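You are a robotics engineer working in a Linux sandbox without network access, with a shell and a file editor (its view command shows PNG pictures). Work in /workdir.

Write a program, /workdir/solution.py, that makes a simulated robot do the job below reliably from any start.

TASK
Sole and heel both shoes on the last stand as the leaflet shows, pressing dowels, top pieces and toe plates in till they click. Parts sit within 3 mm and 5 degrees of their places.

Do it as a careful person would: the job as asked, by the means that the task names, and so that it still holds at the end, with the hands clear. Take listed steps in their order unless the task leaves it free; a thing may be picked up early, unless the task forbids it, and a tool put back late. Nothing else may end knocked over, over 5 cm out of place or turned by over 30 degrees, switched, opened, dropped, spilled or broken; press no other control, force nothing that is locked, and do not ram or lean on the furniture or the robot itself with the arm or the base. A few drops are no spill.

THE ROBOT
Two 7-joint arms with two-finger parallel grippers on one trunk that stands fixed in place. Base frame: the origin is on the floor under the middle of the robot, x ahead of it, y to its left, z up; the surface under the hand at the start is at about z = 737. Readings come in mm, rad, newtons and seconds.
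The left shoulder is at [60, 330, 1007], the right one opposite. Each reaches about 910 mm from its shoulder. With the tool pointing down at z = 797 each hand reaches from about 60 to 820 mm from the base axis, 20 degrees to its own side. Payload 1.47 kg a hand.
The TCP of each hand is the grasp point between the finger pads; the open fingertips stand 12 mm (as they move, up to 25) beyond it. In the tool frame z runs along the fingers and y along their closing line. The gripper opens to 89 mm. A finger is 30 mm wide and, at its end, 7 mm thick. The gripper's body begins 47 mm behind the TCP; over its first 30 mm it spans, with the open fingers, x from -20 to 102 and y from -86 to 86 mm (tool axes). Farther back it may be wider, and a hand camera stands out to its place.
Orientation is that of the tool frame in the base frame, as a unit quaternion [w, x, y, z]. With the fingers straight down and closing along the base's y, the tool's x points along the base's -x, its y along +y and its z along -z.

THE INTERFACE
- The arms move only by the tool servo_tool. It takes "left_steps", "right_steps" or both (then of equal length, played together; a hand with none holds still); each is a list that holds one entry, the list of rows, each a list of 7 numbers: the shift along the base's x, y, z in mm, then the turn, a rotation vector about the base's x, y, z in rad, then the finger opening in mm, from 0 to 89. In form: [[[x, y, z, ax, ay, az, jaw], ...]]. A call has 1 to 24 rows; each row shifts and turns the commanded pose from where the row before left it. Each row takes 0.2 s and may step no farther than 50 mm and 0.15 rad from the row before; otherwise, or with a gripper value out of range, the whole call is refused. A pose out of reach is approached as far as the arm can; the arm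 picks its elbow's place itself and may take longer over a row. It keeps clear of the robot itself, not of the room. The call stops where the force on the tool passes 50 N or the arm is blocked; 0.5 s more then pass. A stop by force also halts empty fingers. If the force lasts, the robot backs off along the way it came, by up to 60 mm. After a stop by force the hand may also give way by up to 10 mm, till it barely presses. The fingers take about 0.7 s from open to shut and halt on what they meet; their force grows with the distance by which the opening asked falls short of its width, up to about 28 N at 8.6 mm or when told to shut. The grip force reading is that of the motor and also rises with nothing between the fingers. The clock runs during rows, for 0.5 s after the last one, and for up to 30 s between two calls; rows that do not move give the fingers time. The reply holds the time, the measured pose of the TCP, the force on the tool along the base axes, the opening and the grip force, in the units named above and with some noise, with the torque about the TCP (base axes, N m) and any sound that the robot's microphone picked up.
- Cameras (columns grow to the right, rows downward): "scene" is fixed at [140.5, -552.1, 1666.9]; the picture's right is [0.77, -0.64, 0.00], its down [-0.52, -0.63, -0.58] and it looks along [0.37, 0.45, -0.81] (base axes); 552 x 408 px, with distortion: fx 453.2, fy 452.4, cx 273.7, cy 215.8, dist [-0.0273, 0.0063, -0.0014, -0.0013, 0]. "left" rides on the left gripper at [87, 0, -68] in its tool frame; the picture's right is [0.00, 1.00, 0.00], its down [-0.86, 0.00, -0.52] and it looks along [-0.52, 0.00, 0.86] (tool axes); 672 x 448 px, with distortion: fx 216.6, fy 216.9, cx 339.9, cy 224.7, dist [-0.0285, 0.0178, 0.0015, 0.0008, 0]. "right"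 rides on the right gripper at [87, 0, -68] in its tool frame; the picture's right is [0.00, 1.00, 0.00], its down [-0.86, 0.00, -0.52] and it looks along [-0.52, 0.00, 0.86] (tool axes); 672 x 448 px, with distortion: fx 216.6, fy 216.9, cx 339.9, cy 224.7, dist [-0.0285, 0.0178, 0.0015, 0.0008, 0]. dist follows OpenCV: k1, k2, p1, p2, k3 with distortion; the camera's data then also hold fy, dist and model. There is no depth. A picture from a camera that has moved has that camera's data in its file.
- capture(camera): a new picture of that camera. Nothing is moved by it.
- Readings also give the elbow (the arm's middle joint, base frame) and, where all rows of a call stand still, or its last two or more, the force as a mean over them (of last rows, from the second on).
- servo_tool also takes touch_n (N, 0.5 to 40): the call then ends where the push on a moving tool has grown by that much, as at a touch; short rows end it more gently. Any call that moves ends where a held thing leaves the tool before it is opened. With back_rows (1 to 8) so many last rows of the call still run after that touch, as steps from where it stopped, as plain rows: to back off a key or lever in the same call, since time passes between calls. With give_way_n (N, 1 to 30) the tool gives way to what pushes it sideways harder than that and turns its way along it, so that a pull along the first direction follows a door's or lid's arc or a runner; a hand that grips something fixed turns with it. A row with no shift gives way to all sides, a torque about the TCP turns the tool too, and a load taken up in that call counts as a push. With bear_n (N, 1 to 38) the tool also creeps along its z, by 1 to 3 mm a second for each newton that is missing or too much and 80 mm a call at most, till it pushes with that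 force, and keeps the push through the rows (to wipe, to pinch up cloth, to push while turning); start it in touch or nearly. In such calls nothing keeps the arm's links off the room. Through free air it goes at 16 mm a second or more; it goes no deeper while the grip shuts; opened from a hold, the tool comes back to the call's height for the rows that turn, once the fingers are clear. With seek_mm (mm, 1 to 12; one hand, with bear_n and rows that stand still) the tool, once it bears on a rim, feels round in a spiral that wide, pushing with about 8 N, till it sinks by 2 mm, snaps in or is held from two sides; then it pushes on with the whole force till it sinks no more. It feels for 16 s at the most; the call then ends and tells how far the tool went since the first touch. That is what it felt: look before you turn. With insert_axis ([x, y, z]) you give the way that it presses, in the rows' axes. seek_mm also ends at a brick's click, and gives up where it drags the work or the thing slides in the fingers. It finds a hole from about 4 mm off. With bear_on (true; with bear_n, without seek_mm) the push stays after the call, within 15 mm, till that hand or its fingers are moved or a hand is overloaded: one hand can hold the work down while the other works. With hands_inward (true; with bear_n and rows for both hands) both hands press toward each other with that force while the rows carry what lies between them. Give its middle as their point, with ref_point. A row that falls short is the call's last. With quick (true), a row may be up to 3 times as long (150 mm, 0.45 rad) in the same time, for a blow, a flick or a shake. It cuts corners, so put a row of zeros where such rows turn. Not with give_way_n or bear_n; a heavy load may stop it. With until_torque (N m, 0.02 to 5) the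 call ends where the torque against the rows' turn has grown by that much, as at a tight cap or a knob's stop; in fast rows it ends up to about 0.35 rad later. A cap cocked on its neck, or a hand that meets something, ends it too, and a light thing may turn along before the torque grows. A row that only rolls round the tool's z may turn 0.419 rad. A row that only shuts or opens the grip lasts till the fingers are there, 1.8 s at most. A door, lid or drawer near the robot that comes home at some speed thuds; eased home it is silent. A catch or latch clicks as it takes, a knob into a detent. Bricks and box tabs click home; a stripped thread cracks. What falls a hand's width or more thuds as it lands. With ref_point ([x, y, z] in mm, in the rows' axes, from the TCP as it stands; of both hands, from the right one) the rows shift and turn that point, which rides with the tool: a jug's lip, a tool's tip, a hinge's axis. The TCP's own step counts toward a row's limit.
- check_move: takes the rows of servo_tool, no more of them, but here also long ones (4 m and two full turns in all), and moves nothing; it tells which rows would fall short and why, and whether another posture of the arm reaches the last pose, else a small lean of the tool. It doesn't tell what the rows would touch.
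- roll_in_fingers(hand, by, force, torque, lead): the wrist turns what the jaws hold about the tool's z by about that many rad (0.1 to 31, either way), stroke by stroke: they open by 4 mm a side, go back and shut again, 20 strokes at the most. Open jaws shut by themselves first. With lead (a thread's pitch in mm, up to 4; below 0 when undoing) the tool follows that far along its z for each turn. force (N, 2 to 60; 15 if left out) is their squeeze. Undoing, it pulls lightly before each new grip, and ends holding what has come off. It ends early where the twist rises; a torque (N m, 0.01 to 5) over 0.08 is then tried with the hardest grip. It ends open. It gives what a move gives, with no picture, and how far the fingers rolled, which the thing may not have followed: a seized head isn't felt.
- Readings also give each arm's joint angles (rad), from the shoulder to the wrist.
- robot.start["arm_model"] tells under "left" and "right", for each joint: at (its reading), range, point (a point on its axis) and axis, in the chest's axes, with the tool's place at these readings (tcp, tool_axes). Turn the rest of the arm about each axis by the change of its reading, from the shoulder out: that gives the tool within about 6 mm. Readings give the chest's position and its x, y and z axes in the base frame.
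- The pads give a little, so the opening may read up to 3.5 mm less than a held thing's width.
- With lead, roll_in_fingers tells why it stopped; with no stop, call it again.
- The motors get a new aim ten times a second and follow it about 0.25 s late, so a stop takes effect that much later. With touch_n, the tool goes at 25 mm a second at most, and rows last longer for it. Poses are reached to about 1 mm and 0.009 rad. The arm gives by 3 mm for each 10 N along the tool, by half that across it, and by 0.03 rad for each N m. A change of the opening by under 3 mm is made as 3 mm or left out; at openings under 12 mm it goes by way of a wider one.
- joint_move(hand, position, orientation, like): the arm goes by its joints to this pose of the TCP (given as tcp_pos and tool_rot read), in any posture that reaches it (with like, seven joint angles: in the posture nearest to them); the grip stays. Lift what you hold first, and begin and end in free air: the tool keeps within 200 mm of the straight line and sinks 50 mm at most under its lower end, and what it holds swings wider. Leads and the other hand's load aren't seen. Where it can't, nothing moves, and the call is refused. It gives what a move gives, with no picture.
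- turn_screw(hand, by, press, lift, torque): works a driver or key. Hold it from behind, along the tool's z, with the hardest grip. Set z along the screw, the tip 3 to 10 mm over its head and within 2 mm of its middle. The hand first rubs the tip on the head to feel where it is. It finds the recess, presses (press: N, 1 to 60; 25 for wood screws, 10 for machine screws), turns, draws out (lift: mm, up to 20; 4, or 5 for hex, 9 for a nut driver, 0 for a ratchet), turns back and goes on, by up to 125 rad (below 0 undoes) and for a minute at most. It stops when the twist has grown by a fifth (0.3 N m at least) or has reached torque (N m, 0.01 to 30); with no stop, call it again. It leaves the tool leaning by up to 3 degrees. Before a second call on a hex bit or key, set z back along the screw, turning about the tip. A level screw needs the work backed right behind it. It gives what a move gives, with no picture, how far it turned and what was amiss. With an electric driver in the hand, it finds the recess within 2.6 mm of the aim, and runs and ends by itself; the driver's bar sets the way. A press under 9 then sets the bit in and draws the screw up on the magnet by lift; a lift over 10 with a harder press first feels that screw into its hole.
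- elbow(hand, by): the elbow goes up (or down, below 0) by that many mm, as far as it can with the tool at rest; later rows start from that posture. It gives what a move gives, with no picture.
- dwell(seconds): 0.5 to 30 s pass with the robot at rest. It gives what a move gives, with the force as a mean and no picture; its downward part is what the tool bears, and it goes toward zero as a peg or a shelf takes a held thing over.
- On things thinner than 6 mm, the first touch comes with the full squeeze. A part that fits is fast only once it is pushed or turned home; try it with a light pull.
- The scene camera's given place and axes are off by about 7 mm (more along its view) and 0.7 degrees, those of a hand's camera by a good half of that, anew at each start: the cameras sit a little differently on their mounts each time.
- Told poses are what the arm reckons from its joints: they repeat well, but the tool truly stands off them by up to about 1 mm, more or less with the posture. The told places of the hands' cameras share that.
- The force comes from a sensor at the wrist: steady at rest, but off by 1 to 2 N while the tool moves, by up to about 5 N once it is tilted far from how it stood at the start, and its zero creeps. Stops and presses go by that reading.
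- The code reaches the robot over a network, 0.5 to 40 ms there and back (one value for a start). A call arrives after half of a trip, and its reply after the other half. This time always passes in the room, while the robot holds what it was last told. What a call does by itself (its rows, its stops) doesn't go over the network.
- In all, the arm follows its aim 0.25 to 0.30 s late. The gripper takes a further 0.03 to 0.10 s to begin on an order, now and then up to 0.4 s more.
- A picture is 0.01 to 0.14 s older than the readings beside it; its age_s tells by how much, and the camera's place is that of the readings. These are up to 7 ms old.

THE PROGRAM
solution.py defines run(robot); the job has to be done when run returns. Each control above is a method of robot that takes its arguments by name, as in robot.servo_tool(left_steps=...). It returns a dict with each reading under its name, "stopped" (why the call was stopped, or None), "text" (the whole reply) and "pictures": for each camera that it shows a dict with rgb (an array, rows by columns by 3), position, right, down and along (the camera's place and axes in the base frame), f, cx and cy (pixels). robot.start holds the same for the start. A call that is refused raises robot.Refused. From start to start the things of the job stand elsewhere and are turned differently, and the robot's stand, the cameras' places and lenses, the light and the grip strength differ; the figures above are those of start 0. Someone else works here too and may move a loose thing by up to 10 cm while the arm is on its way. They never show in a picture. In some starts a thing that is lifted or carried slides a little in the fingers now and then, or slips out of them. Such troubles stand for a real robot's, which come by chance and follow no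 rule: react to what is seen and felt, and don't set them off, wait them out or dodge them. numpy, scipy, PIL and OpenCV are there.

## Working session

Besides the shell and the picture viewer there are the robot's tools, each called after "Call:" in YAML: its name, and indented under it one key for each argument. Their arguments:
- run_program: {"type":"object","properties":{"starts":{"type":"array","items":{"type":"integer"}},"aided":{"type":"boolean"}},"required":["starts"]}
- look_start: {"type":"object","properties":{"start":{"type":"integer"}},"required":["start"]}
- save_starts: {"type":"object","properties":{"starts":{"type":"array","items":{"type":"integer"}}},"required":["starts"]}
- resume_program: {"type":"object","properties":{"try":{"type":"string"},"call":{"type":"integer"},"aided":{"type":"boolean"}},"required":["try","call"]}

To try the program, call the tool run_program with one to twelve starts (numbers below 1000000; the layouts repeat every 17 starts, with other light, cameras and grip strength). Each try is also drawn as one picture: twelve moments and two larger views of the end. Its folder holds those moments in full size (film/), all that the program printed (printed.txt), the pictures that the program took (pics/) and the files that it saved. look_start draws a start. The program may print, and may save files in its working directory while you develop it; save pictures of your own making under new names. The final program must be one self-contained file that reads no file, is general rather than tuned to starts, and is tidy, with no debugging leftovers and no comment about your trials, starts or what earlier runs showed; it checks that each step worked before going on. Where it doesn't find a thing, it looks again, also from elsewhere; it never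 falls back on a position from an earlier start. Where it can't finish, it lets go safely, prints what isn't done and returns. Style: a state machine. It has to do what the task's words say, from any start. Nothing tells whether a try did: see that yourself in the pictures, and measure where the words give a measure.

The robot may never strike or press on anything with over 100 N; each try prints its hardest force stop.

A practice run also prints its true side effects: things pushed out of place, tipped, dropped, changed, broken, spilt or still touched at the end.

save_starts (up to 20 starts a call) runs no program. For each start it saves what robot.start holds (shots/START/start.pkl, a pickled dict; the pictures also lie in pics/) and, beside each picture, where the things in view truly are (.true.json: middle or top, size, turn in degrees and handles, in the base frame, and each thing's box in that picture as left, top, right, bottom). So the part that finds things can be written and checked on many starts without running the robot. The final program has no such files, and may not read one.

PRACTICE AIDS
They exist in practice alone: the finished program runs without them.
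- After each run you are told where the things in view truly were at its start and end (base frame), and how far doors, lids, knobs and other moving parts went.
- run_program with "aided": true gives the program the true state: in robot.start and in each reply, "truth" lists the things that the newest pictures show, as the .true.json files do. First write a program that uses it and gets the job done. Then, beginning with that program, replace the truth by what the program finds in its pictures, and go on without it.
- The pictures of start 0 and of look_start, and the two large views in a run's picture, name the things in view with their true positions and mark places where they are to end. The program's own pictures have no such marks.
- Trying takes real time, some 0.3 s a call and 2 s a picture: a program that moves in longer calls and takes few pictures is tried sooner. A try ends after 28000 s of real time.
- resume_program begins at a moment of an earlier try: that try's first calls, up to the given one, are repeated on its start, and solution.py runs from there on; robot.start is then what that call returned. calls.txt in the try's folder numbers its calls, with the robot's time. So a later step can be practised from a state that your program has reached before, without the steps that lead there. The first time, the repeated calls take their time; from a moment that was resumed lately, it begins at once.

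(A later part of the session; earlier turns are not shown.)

```bash
cd /workdir && cat src/e_bench.py
```

```text
# ---------------------------------------------------------------- the bench, and planning on it

LEANS = (0, 8, -8, 16, -16, 24, -24, 32, -32, 40, -40, 48, -48, 56, -56)
LOOKOUTS = ((-45, 55, -55), (-45, -55, -55), (0, 55, -70), (0, -55, -70), (-60, 0, -90), (0, 0, -70))

# How the tool sits on a grip: at the part's underside or not, turned about its z, leaning about
# the closing line, and rolled so that one finger reaches deeper than the other.
Manner = namedtuple("Manner", "under turn lean roll", defaults=[0])
# An arm's grip on a part, with the tool's pose in the part's axes.
Take = namedtuple("Take", "arm grip manner tool")
# A way to move a part: a take, the opening with which to come and go, and the part's pose where
# it is picked and where it is put.
Hold = namedtuple("Hold", "cost part arm grip manner tool opening pick put")
# Where a part of some shape may lie, and from how far to look there.
Lead = namedtuple("Lead", "shape point distance")


class Part:
    def __init__(self, shape, pose):
        self.shape, self.pose = shape, pose

    @property
    def centre(self):
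        return self.shape.centre(self.pose)


def shoe_on(stand, side):
    return stand @ frame(y=-MIRROR[side] * SHOE_SPACING / 2)


class Bench:
    """Where things are, as far as they have been seen."""

    def __init__(self, stand):
        self.stand, self.leaflet, self.mats = stand, None, {}
        self.loose, self.fitted, self.leads = [], [], []

    @property
    def level(self):
        return self.stand[2, 3] - SHOE_HEIGHT

    def boxes(self):
        foot = self.stand @ frame(z=-SHOE_HEIGHT)
        boxes = [box(foot, *corners) for corners in ROOM_BLOCKS]
        for side in MIRROR:
            shoe = shoe_on(self.stand, side)
            boxes += sole_boxes(shoe, MIRROR[side], 32)
            boxes += [box(shoe, (x0, -y, -10), (x1, y, -depth)) for x0, x1, y, depth in SHOE_BLOCKS]
        for side, mat in self.mats.items():
            boxes += [box(mat, (x0, MIRROR[side] * y0, -20), (x1, MIRROR[side] * y1, z))
                      for x0, x1, y0, y1, z in MAT_BLOCKS]
        if self.leaflet is not None:
            boxes.append(box(self.leaflet, LEAFLET.low - 12 * UP, LEAFLET.high))
        return boxes + [b for part in self.fitted for b in part.shape.boxes(part.pose)]

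    def fixtures(self):
        return Obstacles(self.boxes())

    def obstacles(self, but=None):
        return Obstacles(self.boxes() + [b for part in self.loose if part is not but
                                         for b in part.shape.boxes(part.pose)])

    def landmarks(self):
        """All the things whose outlines are known."""
        return (self.loose + self.fitted + [Part(SHOES[side], shoe_on(self.stand, side)) for side in MIRROR]
                + [Part(MAT, mat @ frame(z=MAT.thick)) for mat in self.mats.values()]
                + [Part(FOOT, self.stand @ frame(z=FOOT.thick - SHOE_HEIGHT))])

    def neighbours(self, part):
        """The loose sheets that lie close by a part, the nearest first."""
        gaps = {other: Obstacles(other.shape.boxes(other.pose)).distance(apply(part.pose, part.shape.cloud)).min()
                for other in self.loose if other is not part and isinstance(other.shape, Sheet)}
        return sorted((other for other in gaps if gaps[other] < 35), key=gaps.get)

    def free_spots(self, part, blocked):
        """The nearest poses on the open bench in which a part may be laid, out of another one's way."""

        def free(pose):
            points = apply(pose, shape.cloud)
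            return (norm(points - blocked.centre).min() > blocked.shape.radius + 40
                    and apply(inverse(self.stand), points)[:, 0].min() > -50
                    and obstacles.distance(points + 30 * UP).min() > 29.5)

        shape, obstacles = part.shape, self.obstacles()
        spots = apply(self.stand, grid(range(0, 400, 30), range(-540, 541, 30), (-SHOE_HEIGHT,)))
        poses = (shape.lying(frame(*spot), yaw_of(part.pose) + yaw, 0)
                 for spot in sorted(spots, key=lambda spot: norm(spot - part.centre)) for yaw in (0, -90, 90))
        return list(itertools.islice(filter(free, poses), 40))

    def by_colour(self, shape, views, near, radius):
        """Sightings of the things of a shape that stand out by their colour round a point."""
        if isinstance(shape, Solid):
            fixtures = self.fixtures()
            for spot in solid_spots(shape, views):
                for guess in solid_guesses(shape, views, spot) if norm((spot - near)[:2]) < radius else []:
                    seen = fit_resting(shape, views, guess, 3)
                    if (fixtures.distance(apply(seen.pose, shape.core)).min() > -3
                            and apply(seen.pose, shape.cloud)[:, 2].min() > self.level - 5):
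                        yield seen._replace(quality=seen.quality + 0.4 * (cover(shape, views, seen.pose) - 0.5))
            return
        plane = frame(*near[:2], near[2] + shape.thick / 2)
        for view in views:
            for guess in sheet_guesses(shape, view, plane, radius, np.arange(0, 360, 10), 3):
                guess = fit(shape, [view], guess, [15, 15, 12, 4, 4, 15], shape.radius / 8 + 2)
                if guess.quality > 0.35:
                    yield fit_resting(shape, views, fit(shape, views, guess.pose, [15] * 6, 5).pose, 3)

    def by_traces(self, shape, views, near, radius):
        """Sightings of a strayed part, which may lie anyhow and on anything; doubtful ones become leads."""
        obstacles = self.obstacles()
        traces = [Traces(shape, view, self.landmarks(), obstacles) for view in views]
        traced = [fit_resting(shape, views, guess, 3) for guess in traced_guesses(shape, traces, near, radius)]
        for seen in sorted([*self.by_colour(shape, views, near, radius), *traced], key=lambda s: s.quality):
            contours = [shape.contour(view, seen.pose) for view in views]
            support = [trace.support(apply(seen.pose, points), normal)
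                       for trace, (points, normal, _) in zip(traces, contours)]
            quality = 0.35 * seen.quality + 0.65 * np.array(support) + 0.03 * ((tilt_of(seen.pose) + 1) % 90 < 2)
            gap, point = obstacles.distance(apply(seen.pose, shape.cloud)).min(), shape.centre(seen.pose)
            rests = gap < 22 and obstacles.distance(apply(seen.pose, shape.core)).min() > -8
            expected = norm(point - near) < 8 or norm(point - near) < 22 and point[2] > self.stand[2, 3]
            plain = seen.seen > 0.55 and seen.quality > (0.8 if expected else 0.92) and shape not in SOLES.values()
            if rests and (plain or quality.mean() > (0.6 if expected else 0.72)):
                yield seen._replace(quality=quality.mean())
            elif quality.max() > (0.6 if rests else 0.68):
                self.leads.insert(0, Lead(shape, point, 160))

    def locate(self, shape, views, near, radius, strayed):
        """The things of a shape that a pair of views shows round a point, the surest first."""
        if strayed and shape is not TOE_PLATE:
            sightings = self.by_traces(shape, views, near, radius)
        else:
            sightings = (s for s in self.by_colour(shape, views, near, radius) if s.quality > 0.78 and s.seen > 0.4)
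        found = []
        for sighting in sorted(sightings, key=lambda s: -s.quality):
            part = Part(shape, sighting.pose)
            part.q = sighting.quality, sighting.seen  # DEBUG
            if all(norm(part.centre - other.centre) > 20 for other in found):
                found.append(part)
        return found

    def note_parts(self, shapes, views, near, radius, strayed=False):
        """Add the parts that the views show, and leads to small ones that they only hint at."""

        def distinct(part, other):
            small = isinstance(part.shape, Solid) and isinstance(other.shape, Solid)
            return norm(part.centre - other.centre) > (4 if strayed and part.shape is not other.shape else
                                                       20 if small else 5 if other in self.fitted else 14)

        for view in views if strayed and self.leaflet is not None else []:
            view.hide([apply(self.leaflet, LEAFLET.cloud)])
        for shape in sorted(shapes, key=lambda s: -s.radius):
            for view in views:
                view.obstacles = self.obstacles() if strayed or isinstance(shape, Solid) else self.fixtures()
            for part in self.locate(shape, views, near, radius, strayed):
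                if all(distinct(part, other) for other in self.loose + self.fitted):
                    self.loose.append(part)
            if shape is TOE_PLATE:
                self.leads += [Lead(shape, point, 180) for view in views
                               for point in patches(shape, view) if norm(point - near) < radius]

    def note_mat(self, side):
        """Find a mat from the parts on their rests; its empty rests are leads."""

        def places(mat):
            return [Lead(shape, shape.centre(mat @ pose), 200) for shape, pose in mat_places(side)]

        def gap(place):
            return min([9] + [norm(part.centre - place.point) for part in self.loose if part.shape is place.shape])

        mats = [part.pose @ inverse(pose) for part in self.loose
                for shape, pose in mat_places(side) if shape is part.shape]
        mats = [frame(*mat[:2, 3], self.level, yaw_of(mat)) for mat in mats]
        mat = min(mats, key=lambda m: sum(map(gap, places(m))), default=None)
        empty = [place for place in places(mat) if gap(place) == 9] if mats else []
        if mats and len(empty) < 6:
            self.mats[side] = mat
            self.leads += empty

    def follow_mats(self, views):
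        """Where a mat has been nudged, its parts have gone with it."""
        for view in views:
            view.obstacles = None
        for side, mat in self.mats.items():
            top = mat @ frame(z=MAT.thick)
            still, seen = (fit(MAT, views, top, [far, far, 0.3, 0.1, 0.1, far / 4], far) for far in (1, 25))
            if seen.seen > 0.25 and seen.quality > max(0.5, still.quality + 0.2) and MAT.apart(seen.pose, top) > 5:
                for part in self.loose:
                    if abs(apply(inverse(mat), part.centre) / (155, 155, 60)).max() < 1:
                        part.pose = seen.pose @ inverse(top) @ part.pose
                self.mats[side] = frame(*seen.pose[:2, 3], self.level, yaw_of(seen.pose))
                print("mat moved", (seen.pose - top)[:3, 3], round(still.quality, 2), round(seen.quality, 2))  # DEBUG

    def note_leaflet(self, views):
        seen = fit(LEAFLET, views, leaflet_guess(views, self.level), [20, 20, 2, 2, 2, 6], 20)
        if seen.quality > 0.7 and seen.seen > 0.25:
            self.leaflet = seen.pose


def clearance(arm, tool, opening, obstacles, load=None):
    """The least gap between the obstacles and the hand with its load (points in the tool's axes)."""
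    middles, radii = arm.balls(tool, opening)
    gap = (obstacles.distance(middles) - radii).min()
    return gap if load is None else min(gap, obstacles.distance(apply(tool, load)).min())


def route(arm, goal, obstacles, load):
    """The lowest way to the goal that clears the obstacles, and whether it is a tight one."""

    def gaps(poses):
        """The positions along a path, and the room that the hand has at each."""
        path = [blend(a, b, share) for a, b in zip(poses, poses[1:])
                for share in np.linspace(0, 1, int(norm(b[:3, 3] - a[:3, 3]) / 15) + 2)[1:]]
        room = [min(clearance(arm, pose, opening, obstacles, load), arm.leeway(pose)) for pose in path]
        return np.array(path)[:, :3, 3], np.array(room)

    def margin(poses, wanted=14):
        """How much room is to spare along a path; less is wanted near its ends."""
        positions, room = gaps(poses)
        near_ends = np.min(end_room.clip(max=6) - 2 + 0.08 * norm(positions[:, None] - ends), 1)
        return np.min(room - near_ends.clip(max=wanted))

    def way_out(pose):
        """The pose, or the nearest one beside or behind it, from which the hand can rise."""
        ways = [-pose[:3, 2]] + [apply(frame(yaw=yaw), (1, 0, 0.05)) for yaw in range(0, 360, 45)]
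        choices = []
        for shift in [0] + [far * way for far in (25, 55, 90, 140) for way in ways]:
            beside = arm.within_reach(shifted(pose, shift)) if choices else pose
            choices.append((margin([pose, beside, raised(beside, pose[2, 3] + 200)], 5), beside))
            if choices[-1][0] >= 0:
                break
        return max(choices, key=lambda choice: choice[0])[1]

    def raised(pose, z):
        return arm.within_reach(shifted(pose, max(z - pose[2, 3], 0) * UP))

    start, opening = arm.tool, arm.jaw if load is None else arm.opening
    first, last = start, goal
    ends, end_room = (values[[0, -1]] for values in gaps([start, start, goal]))
    best = arm.sweep(start, goal)
    spare = margin([start] + best)
    if spare < 0:
        first, last = way_out(start), way_out(goal)
        for z in max(start[2, 3], goal[2, 3]) + np.arange(0, 230, 25):
            over = raised(first, z)
            path = [first, over] + arm.sweep(over, raised(last, z)) + [last, goal]
            room = margin([start] + path)
            if room > min(spare + 1.5, 0):
                best, spare = path, room
            if spare >= 0 or z > arm.shoulder[2] + 60:
                break
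    return best, first is not start or last is not goal or gaps([start] + best)[1].min() < 4


def way_to_lift(arm, part, bench):
    """The poses by which to lift a gripped part: straight up, unless something hangs over it."""

    def room(poses):
        drawn, lifted = poses
        path = [blend(drawn, lifted, share) for share in (0.15, 0.3, 0.45, 0.6, 0.8, 1)]
        caught = above and Obstacles(above).distance(np.concatenate([apply(pose, load) for pose in path])).min() < 0
        hand = [clearance(arm, pose, arm.opening, obstacles) for pose in poses]
        return min(2, hand[1], hand[0] + 4 if drawn is not tool else 2) - 4 * bool(caught)

    tool, obstacles = arm.tool, bench.obstacles(part)
    load = apply(inverse(tool) @ part.pose, part.shape.cloud)
    above = [b for other in bench.loose if other.centre[2] > part.centre[2] + 4 for b in other.shape.boxes(other.pose)]
    way = unit(np.cross(UP, tool[:3, 1]))
    starts = [tool] + [shifted(tool, far * way + UP) for far in (12, -12, 24, -24, 36, -36, 50, -50)]
    lifts = [(0, 30), (15, 18), (30, 6)]
    return max(([drawn, arm.within_reach(shifted(drawn @ frame(z=-back), up * UP))]
                for drawn in starts for back, up in lifts + [(0, 8)] * (drawn is tool)), key=room)


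def open_side(point, obstacles):
    """The direction, as near the vertical as may be, from which what is round a point is in sight."""
    points = point + grid((-25, 0, 25), (-25, 0, 25), (14,))
    directions = [apply(frame(yaw=yaw, pitch=lean), UP) for lean in (0, 20, 35, 50) for yaw in range(0, 360, 45)]
    return min(directions, key=lambda direction: np.sum(obstacles.free_share(point + 180 * direction, points) < 1))


def viewpoint(arm, point, eye, obstacles):
    """The easiest pose of the tool in which its camera looks at a point from about eye."""
    choices = []
    for yaw, off, lift in itertools.product(range(0, 360, 30), (10, 25, 40), (0, 50, 100)):
        tool = frame(yaw=yaw) @ DOWN
        sight = apply(tool @ frame(pitch=-off), UP)
        tool = turned(tool, swing(sight, point - eye - lift * UP), np.zeros(3))
        wanted = shifted(tool, eye + lift * UP - apply(tool, CAMERA))
        tool = arm.within_reach(wanted)
        cost = (arm.strain(tool) + 0.5 * (2 * abs(off - 25) + lift + norm(tool[:3, 3] - wanted[:3, 3]))
                + 0.3 * (180 - tilt_of(tool)) + 0.05 * abs(arm.twist(tool) - arm.twist(arm.tool)))
        choices.append((cost, tool))
    for cost, tool in sorted(choices, key=lambda c: c[0]):
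        if cost < np.inf and clearance(arm, tool, WIDE_OPEN, obstacles) > 20:
            return tool
    return None


def lookout(hold, obstacles):
    """A free pose of the tool beside a hold, from which the part is in sight, if there is one."""
    arm, points = hold.arm, apply(hold.pick, hold.part.shape.inner)
    for room, shift in itertools.product((10, 4), LOOKOUTS):
        tool = arm.within_reach(hold.pick @ hold.tool @ frame(*shift))
        if (arm.strain(tool) < np.inf and clearance(arm, tool, hold.opening, obstacles) > room
                and np.mean(obstacles.free_share(apply(tool, CAMERA), points) > 0.9) > 0.7):
            return tool
    return None


@functools.lru_cache(maxsize=None)
def tool_on(shape, grip, manner):
    """The tool's pose in a part's axes for a grip."""
    rotation = frame(pitch=manner.lean) @ DOWN
    pad = apply(rotation, grid(np.arange(-15, 15.1), (0,), tip_reach(grip.width) - np.arange(0, 38, 0.5)))
    depth = pad[:, 2].min() + grip.bite - pad[:, 2]
    middle = pad[(depth > 0) & (depth < shape.thick), 0].mean()
    face = frame(*grip.at, pitch=grip.pitch) @ (shape.overturn if manner.under else frame())
    sunk = abs(np.sin(np.radians(manner.roll))) * grip.width / 2
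    return (face @ frame(z=-sunk, yaw=grip.yaw - 90 + manner.turn, roll=manner.roll)
            @ shifted(rotation, [-middle, 0, -grip.bite - pad[:, 2].min()]))


def takes_by(grips, arms, part, rolls=(0,)):
    """All the ways in which the tools can sit on these grips of a part."""
    under = all(tilt_of(part.pose @ twin) > 110 for twin in part.shape.twins)
    manners = [Manner(under, *angles) for angles in itertools.product((0, 180), LEANS, rolls)]
    return [Take(arm, grip, manner, tool_on(part.shape, grip, manner))
            for arm, grip, manner in itertools.product(arms, grips, manners)]


def makeshift_takes(arms, part, obstacles):
    """Takes of a part that lies in a tight place: good enough to move it, but not to fit it."""
    points = apply(part.pose, part.shape.cloud)

    def pinch(yaw, lean, roll, aside, bite):
        """The tool's pose, and the line between the two points of contact in its axes."""
        attitude = frame(yaw=yaw, roll=roll) @ frame(pitch=lean) @ DOWN
        local = points @ attitude[:3, :3]
        a, b = (np.average(local, 0, np.exp(5 * (y - y.max()))) for y in (-local[:, 1], local[:, 1]))
        depth = max(a[2], b[2]) + bite - tip_reach(min(b[1] - a[1], WIDE_OPEN))
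        return attitude @ frame((a[0] + b[0]) / 2 + aside, (a[1] + b[1]) / 2, depth), b - a

    def trouble(x, arm):
        tool, line = pinch(*x)
        posture, skew = arm.posture(tool), angle_between(line, np.array([0, 1, 0]))
        gap = min(clearance(arm, shifted(tool, 2.5 * UP), min(line[1] + more, WIDE_OPEN), obstacles)
                  for more in (0, 13))
        excess = (3 - gap, 3 * (posture.stretch - FULL_STRETCH + 0.5), 22 - posture.bend, line[1] - 72,
                  abs(posture.twist) - 150, 15 - posture.berth, 0.5 * (skew - 25), abs(x[3]) + abs(line[0]) / 2 - 13.5)
        return 10 * np.maximum(excess, 0).sum() + 0.5 * skew + abs(x - [0, 0, 0, 0, 4]) @ [0, 0.3, 0.5, 0.7, 3]

    bounds = np.array([(-270, 270), (-60, 60), (-15, 15), (-13, 13), (2.5, 8)])
    tries = grid(range(-180, 180, 10), range(-45, 46, 15), (0,), (-12, 0, 12), (3,)).reshape(12, -1, 5)
    for arm in arms:
        key = functools.partial(trouble, arm=arm)
        for x in sorted((min(sector, key=key) for sector in tries), key=key)[:6]:
            simplex = np.r_[[x], x - np.diag(np.where(x > bounds.mean(1), 1, -1) * [5, 7, 3, 4, 1])]
            best = minimize(trouble, x, (arm,), "Nelder-Mead", bounds=bounds,
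                            options={"maxfev": 350, "initial_simplex": simplex})
            tool, line = pinch(*best.x)
            if best.fun < 100:
                grip = Grip(None, round(best.x[0] % 360 / 45), 0, line[1], 6.0, best.fun)
                yield Take(arm, grip, Manner(False, 0, 0), inverse(part.pose) @ tool)


def ways_to_hold(takes, part, obstacles, puts):
    """The ways to bring a part, by one of the takes, to one of the poses puts."""

    def easiest(poses, opening):
        choices = [(np.inf, None)]
        for pose in (pose @ twin for pose in poses for twin in (shape.twins if grip.width else [frame()])):
            tilt = 180 - tilt_of(pose @ tool)
            strain = arm.strain(pose @ tool) if tilt < 66 else np.inf
            if strain == np.inf:
                continue
            gap = min(clearance(arm, shifted(pose @ tool, 2.5 * UP), jaw, obstacles) for jaw in (opening, grip.width))
            if gap > -1.5:
                room = clearance(arm, pose @ tool @ frame(z=-14), opening, obstacles)
                slant = angle_between(apply(pose @ tool, CAMERA) - shape.centre(pose), UP)
                choices.append((strain + 0.3 * tilt + max(0, 10 - 10 * gap, 25 - 120 * gap) + 4 * max(0, 8 - room)
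                                + 0.6 * max(0, slant - 55), pose))
        return min(choices, key=lambda choice: choice[0])

    shape = part.shape
    for arm, grip, manner, tool in takes:
        for spare, risk in ((8 if shape in SOLES.values() else 13, 0), (6, 30)):
            opening = grip.width + spare
            pick_cost, pick = easiest([part.pose], opening)
            if pick is not None:
                break
        put_cost, put = easiest([] if pick is None else puts, opening)
        if put is not None:
            cost = (grip.cost + risk + 0.6 * abs(manner.lean) + 3 * abs(manner.roll) + pick_cost + put_cost
                    + 0.1 * abs(part.centre[1] - put[1, 3])
                    + 0.08 * (abs(part.centre[1] - arm.shoulder[1]) + abs(put[1, 3] - arm.shoulder[1])))
            yield Hold(cost, part, arm, grip, manner, tool, opening, pick, put)


def cost_to_fit(arms, part, obstacles, entry):
    holds = ways_to_hold(takes_by(part.shape.grips, arms, part), part, obstacles, [entry])
    return min((hold.cost for hold in holds), default=np.inf)


def stopovers(arms, part, obstacles, entry, spots):
    """The poses in which to set a part down on one of the spots, so that it is then easier to fit."""
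    shape = part.shape
    rest, *others = {TOE_PLATE: (49, 62, 75), DOWEL: (90,)}.get(
        shape, (0, 70, -70) if tilt_of(part.pose) > 90 else (0,))
    choices = []
    for spot in spots:
        costs = [cost_to_fit(arms, Part(shape, shape.lying(spot, yaw, rest)), obstacles, entry)
                 for yaw in range(-15, 330, 30)]
        choices += zip(np.maximum(costs, np.roll(costs, -1)), itertools.repeat(spot), range(0, 360, 30))
    limit = min(min(cost for cost, _, _ in choices) + 45, cost_to_fit(arms, part, obstacles, entry) - 20)
    return [shifted(shape.lying(spot, yaw, pitch), 8 * (shape is TOE_PLATE) * UP)
            for cost, spot, yaw in choices if cost < limit for pitch in (rest, *others)]


def pushes(arms, part, way):
    """The takes by which shut fingers stand behind a part, to push it along a level way."""

    def foremost(points, way):
        return np.average(points, 0, np.exp(points @ way - np.max(points @ way)))

    points = apply(part.pose, part.shape.cloud)
    off_line = abs((points - part.centre) @ np.cross(UP, way))
    rear = foremost(points[off_line < off_line.min() + 16], -way)
    floor = points[norm((points - rear)[:, :2]) < 25, 2].min() - 1.5
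    leans = [(0, 0), *itertools.product((20, 40, 60), range(0, 360, 45))]
    for (lean, toward), spin in itertools.product(leans, range(0, 360, 45)):
        attitude = frame(yaw=np.degrees(np.arctan2(way[1], way[0])) + toward, pitch=lean) @ DOWN @ frame(yaw=spin)
        finger = apply(attitude, grid((-15, 15), (-7, 7), tip_reach(0) - np.arange(0, 40, 2)))
        lowest = finger[:, 2].min()
        front = foremost(finger[finger[:, 2] < lowest + min(np.ptp(points[:, 2]), 12) + 2], way)
        tool = shifted(attitude, np.r_[(rear - 2.5 * way - front)[:2], floor - lowest])
        grip = Grip(None, tuple(way.round(1)), lean, 0.0, 8.0, 10 * bool(spin % 90))
        yield from (Take(arm, grip, Manner(False, 0, 0), inverse(part.pose) @ tool) for arm in arms)


def ways_to_slide(arms, part, bench, entry):
    """The ways to push a part out of a tight place, to where it is easy to take."""

    def gap(pose):
        return obstacles.distance(apply(pose, shape.cloud) + 3 * UP).min()

    def free(pose):
        return gap(pose) > min(gap(part.pose), 0) - 1.5 and apply(inverse(bench.stand), shape.centre(pose))[0] > -50

    def easy(pose):
        return cost_to_fit(arms, Part(shape, pose), obstacles, entry if shape in SOLES.values() else pose) < 130

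    shape, obstacles = part.shape, bench.obstacles(part)
    for yaw in np.arange(0, 360, 45) + yaw_of(part.pose if isinstance(shape, Sheet) else bench.stand):
        way = frame(yaw=yaw)[:3, 0]
        path = list(itertools.takewhile(free, (shifted(part.pose, far * way) for far in range(10, 141, 10))))
        for goal in itertools.islice(filter(easy, path[3::2]), 1):
            for hold in ways_to_hold(pushes(arms, part, way), part, obstacles, [goal]):
                tools = (shifted(blend(part.pose, goal, share) @ hold.tool, 2.5 * UP) for share in (0.25, 0.5, 0.75))
                if all(clearance(hold.arm, tool, 0, obstacles) > -0.5 for tool in tools):
                    yield hold._replace(cost=hold.cost + 0.4 * shape.apart(part.pose, goal))
```

```bash
cd /workdir && cat src/d_arm.py
```

```text
# ---------------------------------------------------------------- the arms

DOWN = frame(roll=180)                    # the fingers point down and the camera is ahead of them
CAMERA = np.array([87.0, 0.0, -68.0])     # in the tool's axes
UPPER_ARM, FOREARM, WRIST_OFFSET, HAND_LENGTH = 297.7, 351.2, 76.0, 247.0
FOREARM_KINK = np.radians(12.75)
ELBOW_RADIUS = 150.0
JOINT_LIMIT = 175.0
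LEAST_STRETCH, FULL_STRETCH = 217.0, 644.0
EASY_POSTURE = [0.0, -0.5, 0.0, 2.1, 0.0, 1.4, 0.0]
WIDE_OPEN = 89.0
FELL_SHORT = "the arm fell short"
PUSHES = (14, 26, 38, 42, 45, 48, 48)
GIVE = (0.25, 0.7)                        # how far each newton on the tool moves it outward and up

# How an arm stands: stretch is from shoulder to wrist, bend and twist are the angles of the last
# two joints, and berth is how much nearer the robot would let it come to the other arm at rest.
Posture = namedtuple("Posture", "elbow wrist stretch bend twist berth")


class Setback(Exception):
    """A step did not work out and has to be taken up afresh."""


@functools.lru_cache(maxsize=None)
def hand_balls(opening):
    """Balls (x, y, z, radius) in the tool's axes that cover the fingers, gripper and camera."""
    half, tip = opening / 2, tip_reach(opening)
    side = np.r_[grid((-15, 15), (half, half + 7), (tip,), (0,)),
                 grid((-13, -6, 0, 6, 13), (half + 2, half + 5.5), (tip - 2, tip - 9), (2,)),
                 grid((-10, 0, 10), (half + 5.5,), (tip - 20, tip - 32), (6,)),
                 grid((-8, 8), (half + 10,), (tip - 49,), (12,)),
                 grid((-9, 9), (half + 24, half + 37.5), (tip - 65,), (9,)),
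                 grid((-5, 5), (half + 27,), (tip - 82,), (13,)),
                 grid((-17, 17), (12, 38), (-54,), (12,)),
                 [(0, 24, -72, 30), (0, 16, -98, 33), (0, 10, -125, 36), (0, 42, -160, 13),
                  (86, 8, -84, 22), (-43, 6, -92, 19), (-43, 6, -108, 19)]]
    middle = np.r_[[(55, 0, -108, 15)], grid((0,), (0,), np.arange(-250, -149, 25), (40,))]
    return np.r_[side, side * [1, -1, 1, 1], middle]


@functools.lru_cache(maxsize=4096)
def posture_at(tool, shoulder, rest):
    """How an arm stands, with its elbow up, to bring the tool to a pose (given as bytes)."""
    axis, tcp = (tool := np.frombuffer(tool).reshape(4, 4))[:3, 2:].T
    wrist = flange = tcp - HAND_LENGTH * axis
    ahead = unit((flange - shoulder) * [1, 1, 0])
    for _ in range(3):
        wrist = flange - WRIST_OFFSET * ahead
        stretch, along = norm(wrist - shoulder), unit(wrist - shoulder)
        cosine = np.clip((UPPER_ARM ** 2 - FOREARM ** 2 + stretch ** 2) / (2 * stretch * UPPER_ARM), -1, 1)
        over = unit(UP - along[2] * along)
        elbow = shoulder + UPPER_ARM * (cosine * along + np.sqrt(1 - cosine ** 2) * over)
        fall = np.arctan2((elbow - wrist) @ over, (wrist - elbow) @ along) + FOREARM_KINK
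        forearm = np.cos(fall) * along - np.sin(fall) * over
        ahead = unit(forearm - (forearm @ axis) * axis)
    under = -np.sin(fall) * along - np.cos(fall) * over
    downward = unit(axis - (axis @ forearm) * forearm) @ under
    bend = angle_between(forearm, axis) * np.interp(downward, (-0.8, 0.4), (0, 1))
    twist = np.degrees(np.arctan2(-ahead @ tool[:3, 1], ahead @ tool[:3, 0]))
    other_arm = np.array([[shoulder], [rest + 80 * UP], [rest + 230 * UP]]) * [1, -1, 1]
    return Posture(elbow, wrist, stretch, bend, twist, norm(other_arm - [wrist, tcp - 150 * axis]).min() - 235)


class Link:
    """The robot, with its latest readings and the clicks heard so far."""

    def __init__(self, robot):
        self.robot, self.readings, self.clicks = robot, robot.start, 0

    def call(self, control, **arguments):
        try:
            reply = getattr(self.robot, control)(**arguments)
        except self.robot.Refused as refusal:
            raise Setback(refusal) from refusal
        self.clicks += any(sound in str(reply.get("heard")) for sound in ("snap", "click"))
        self.readings = {**self.readings, **reply}
        return reply


class Arm:
    """One arm with its gripper and camera."""

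    def __init__(self, link, side):
        self.link, self.side = link, side
        start = link.robot.start
        self.model, self.chest = start["arm_model"][side], frame(*start["chest position"])
        self.shoulder = apply(self.chest, self.model["point"][0])
        self.rest = shifted(DOWN, self.shoulder + [310, -110 * MIRROR[side], 20])
        self.grey = bench_tone(start["pictures"][side]["rgb"])
        self.jaw = WIDE_OPEN
        self.aim = self.tool              # where the rows sent so far have led the tool
        self.load = 0                     # how hard the tool was last told to push
        self.fix = np.eye(4)
        self.stand = None                 # the stand's pose as this arm reckons it
        self.room = None                  # the walls and the bench, once they are known

    def reading(self, name):
        return np.array(self.link.readings[f"{self.side}_{name}"], float)

    @property
    def tool(self):
        rotation = Rotation.from_quat(np.roll(self.reading("tool_rot"), -1)).as_matrix()
        return pose_of(rotation, self.reading("tcp_pos"))

    @property
    def opening(self):
        return float(self.reading("opening"))

    @property
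    def joints(self):
        return np.degrees(self.reading("joint angles"))

    def chain(self, joints):
        """The places and axes of the joints at these angles, and the TCP's place."""
        pose, places, axes = self.chest, [], []
        for angle, place, axis in zip(joints - np.degrees(self.model["at"]), self.model["point"], self.model["axis"]):
            places.append(apply(pose, place))
            axes.append(pose[:3, :3] @ axis)
            pose = turned(pose, angle * axes[-1], places[-1])
        return np.array(places), np.array(axes), apply(pose, self.model["tcp"])

    def elbow_gap(self, joints):
        """How much room the elbow has at these angles."""
        return self.room.distance(self.chain(joints)[0][3:4])[0] - ELBOW_RADIUS if self.room else 30

    def elbow_drift(self, joints):
        """How far the elbow has swung out to a side, as a share of what is safe."""
        elbow, wrist = self.chain(joints)[0][3:5]
        aside = abs((elbow - self.shoulder) @ unit(np.cross(UP, wrist - self.shoulder)))
        return max(aside / 90, min(aside / 25, 1 - self.elbow_gap(joints) / 90))

    def safe_rows(self, path):
        """How many of the poses the arm can follow, with the least motion, before its elbow is at risk."""
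        joints = self.joints
        least_gap = min(self.elbow_gap(joints) - 1, -10)
        for count, (a, b) in enumerate(zip([self.aim] + path, path)):
            places, axes, tcp = self.chain(joints)
            slopes = np.c_[np.radians(np.cross(axes, tcp - places)), axes].T
            wanted = np.r_[(b - a)[:3, 3], turn_vector(b @ inverse(a))]
            free = abs(joints + np.linalg.pinv(slopes) @ wanted) < JOINT_LIMIT
            joints = joints + np.linalg.pinv(slopes * free) @ wanted
            if self.elbow_gap(joints) < least_gap or count > 1 and self.elbow_drift(joints) > 1:
                return count
        return len(path)

    def posture(self, tool):
        return posture_at(tool.tobytes(), tuple(self.shoulder), tuple(self.rest[:3, 3]))

    def twist(self, tool):
        return self.posture(tool).twist

    def strain(self, tool):
        """How awkward a pose is for the arm; infinite where it is out of reach."""
        _, _, stretch, bend, twist, berth = self.posture(tool)
        if not LEAST_STRETCH < stretch < FULL_STRETCH or abs(twist) > 160 or bend < 18 or berth < 12:
            return np.inf
        return (max(0, stretch - 625, 8 * (stretch - 637), 0.2 * (260 - stretch))
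                + max(0.03 * abs(twist), 0.4 * (abs(twist) - 105)) + max(0, 30 - bend))

    def leeway(self, tool):
        """How far a pose is from those at which the wrist flips over or the robot meets itself."""
        posture = self.posture(tool)
        return min(posture.bend - 6, posture.stretch - 190, posture.berth)

    def outward(self, tool):
        return unit((tool[:3, 3] - self.shoulder) * [1, 1, 0])

    def within_reach(self, tool):
        """The pose, drawn toward the shoulder or away from it as far as it must be."""
        stretch = self.posture(tool).stretch
        lacking = np.clip(stretch, LEAST_STRETCH + 3, FULL_STRETCH - 3) - stretch
        return shifted(tool, 1.1 * lacking * self.outward(tool))

    def balls(self, tool, opening):
        """The middles and radii of balls that cover the hand and the forearm."""
        hand, posture = hand_balls(round(opening)), self.posture(tool)
        forearm = np.linspace(posture.wrist, posture.elbow, 5)
        return np.r_[apply(tool, hand[:, :3]), forearm], np.r_[hand[:, 3], [60] * 4, ELBOW_RADIUS]

    def sweep(self, start, goal):
        """Poses from start to goal along which the last joint stays within its range."""
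        joint = MIRROR[self.side] * self.joints[-1]
        twists = joint + (self.twist(start) - joint + 180) % 360 - 180, self.twist(goal)
        count = int(max(norm(goal[:3, 3] - start[:3, 3]) / 40, abs(twists[1] - twists[0]) / 15)) + 1
        poses = []
        for share in np.arange(1, count) / count:
            pose = turned(start, share * swing(start[:3, 2], goal[:3, 2]), start[:3, 3])
            pose = self.within_reach(shifted(pose, share * (goal[:3, 3] - start[:3, 3])))
            poses.append(pose @ frame(yaw=np.interp(share, (0, 1), twists) - self.twist(pose)))
        return poses + [goal]

    def move(self, poses, step=32.0, rest=0, **options):
        """Take the tool through the poses and let it rest; gives the reason if it was stopped."""
        path = [self.aim]
        for a, b in zip(path + poses, poses):
            count = int(max(norm(b[:3, 3] - a[:3, 3]) / step, norm(turn_vector(b @ inverse(a))) / 7.5)) + 1
            path += [blend(a, b, (i + 1) / count) for i in range(count)]
        path = path[1:] + path[-1:] * rest
        while path:
            count = self.safe_rows(path[:24]) if step > 30 else 24
            if count == 0:
                return FELL_SHORT
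            leg, path = path[:count], path[count:]
            rows = [np.r_[b[:3, 3] - a[:3, 3], np.radians(turn_vector(b @ inverse(a))), self.jaw].tolist()
                    for a, b in zip([self.aim] + leg, leg)]
            reply = self.link.call("servo_tool", **{self.side + "_steps": [rows]}, **options)
            self.aim = leg[-1]
            if reply["stopped"] or "bear_n" in options or "out of reach" in reply["text"]:
                self.aim = self.tool
                return reply["stopped"] or (FELL_SHORT if path else None)
            if path and step > 30:
                self.raise_elbow()
        return None

    def miss(self, goal):
        """How far the fingertips are from where they would be at the goal."""
        tips = grid((-15, 15), (-15, 15), (20,))
        return norm(apply(self.tool, tips) - apply(goal, tips)).mean()

    def settle(self, goal, **options):
        """Lower the tool to a pose close by, again and again till it stands there exactly."""
        for _ in range(5):
            self.aim = blend(self.aim, self.tool, 0.6)
            stopped = self.move([shifted(goal, 2.5 * UP), goal], step=5, rest=1, **options)
            if stopped or self.miss(goal) < 0.5:
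                return stopped
        return None

    def bear(self, force):
        """Push straight down on what the tool touches, giving way to all sides."""
        self.load = force
        if force <= 38:
            return self.move([], rest=10, bear_n=force, give_way_n=1, insert_axis=[0, 0, -1])
        excess = self.reading("contact_force") - force * UP
        return self.move([shifted(self.aim, 0.5 * excess)], step=1.0, rest=2)

    def rub(self, goal, force):
        """Bear on what the tool touches, and draw it toward a pose and in circles round that."""
        goal = shifted(goal, (self.tool - goal)[2, 3] * UP)
        spiral = [shifted(goal, apply(frame(yaw=yaw), (1.5 + yaw / 340, 0, 0))) for yaw in range(0, 720, 45)]
        self.load = force
        self.move([goal, *spiral, goal], step=3, bear_n=force, insert_axis=[0, 0, -1])

    def push_till_click(self):
        """Push harder and harder; give up where the fingertips slip off."""
        start = self.tool
        for force in PUSHES:
            if self.link.clicks or self.miss(start) > 11 or self.bear(force):
                return

    def draw_back(self, height):
        """Raise the tool, and take back in the same row what the arm has given under a push."""
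        tool = self.tool
        self.aim = shifted(tool, -self.load * (GIVE[0] * self.outward(tool) + GIVE[1] * UP))
        self.move([self.within_reach(shifted(tool, height * UP))], step=49.9 if self.load > 3 else 10, rest=1)
        self.aim, self.load = self.tool, 0

    def ease_jaw(self, opening):
        """Shut or open the fingers little by little, so that a part is neither wedged nor springs."""
        ends = np.maximum([self.jaw, opening], 8)
        stages = np.linspace(*ends, int(np.ptp(ends) / 3.6) + 1)[1:-1]
        rows = [[0.0] * 6 + [float(stage)] for stage in [*stages, opening, opening, opening]]
        self.link.call("servo_tool", **{self.side + "_steps": [rows]})
        self.jaw = opening

    def raise_elbow(self):
        """Bring the elbow back over the arm where it has swung out to a side."""
        for _ in range(3):
            if self.elbow_drift(self.joints) > 0.6:
                lacking = (self.posture(self.tool).elbow - self.reading("elbow"))[2]
                self.link.call("elbow", hand=self.side, by=float(max(lacking, 0) + 10))

    def unwind(self):
        """Go by the joints to the resting pose, and into an easy posture."""
        orientation = np.roll(Rotation.from_matrix(self.rest[:3, :3]).as_quat(), 1)
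        self.link.call("joint_move", hand=self.side, position=self.rest[:3, 3].tolist(),
                       orientation=orientation.tolist(), like=EASY_POSTURE)

    def view(self, picture, obstacles=None):
        return View(picture, self.fix, self.grey, self.tool, self.opening, obstacles)

    def look(self, obstacles=None):
        return self.view(self.link.call("capture", camera=self.side)["pictures"][self.side], obstacles)
```

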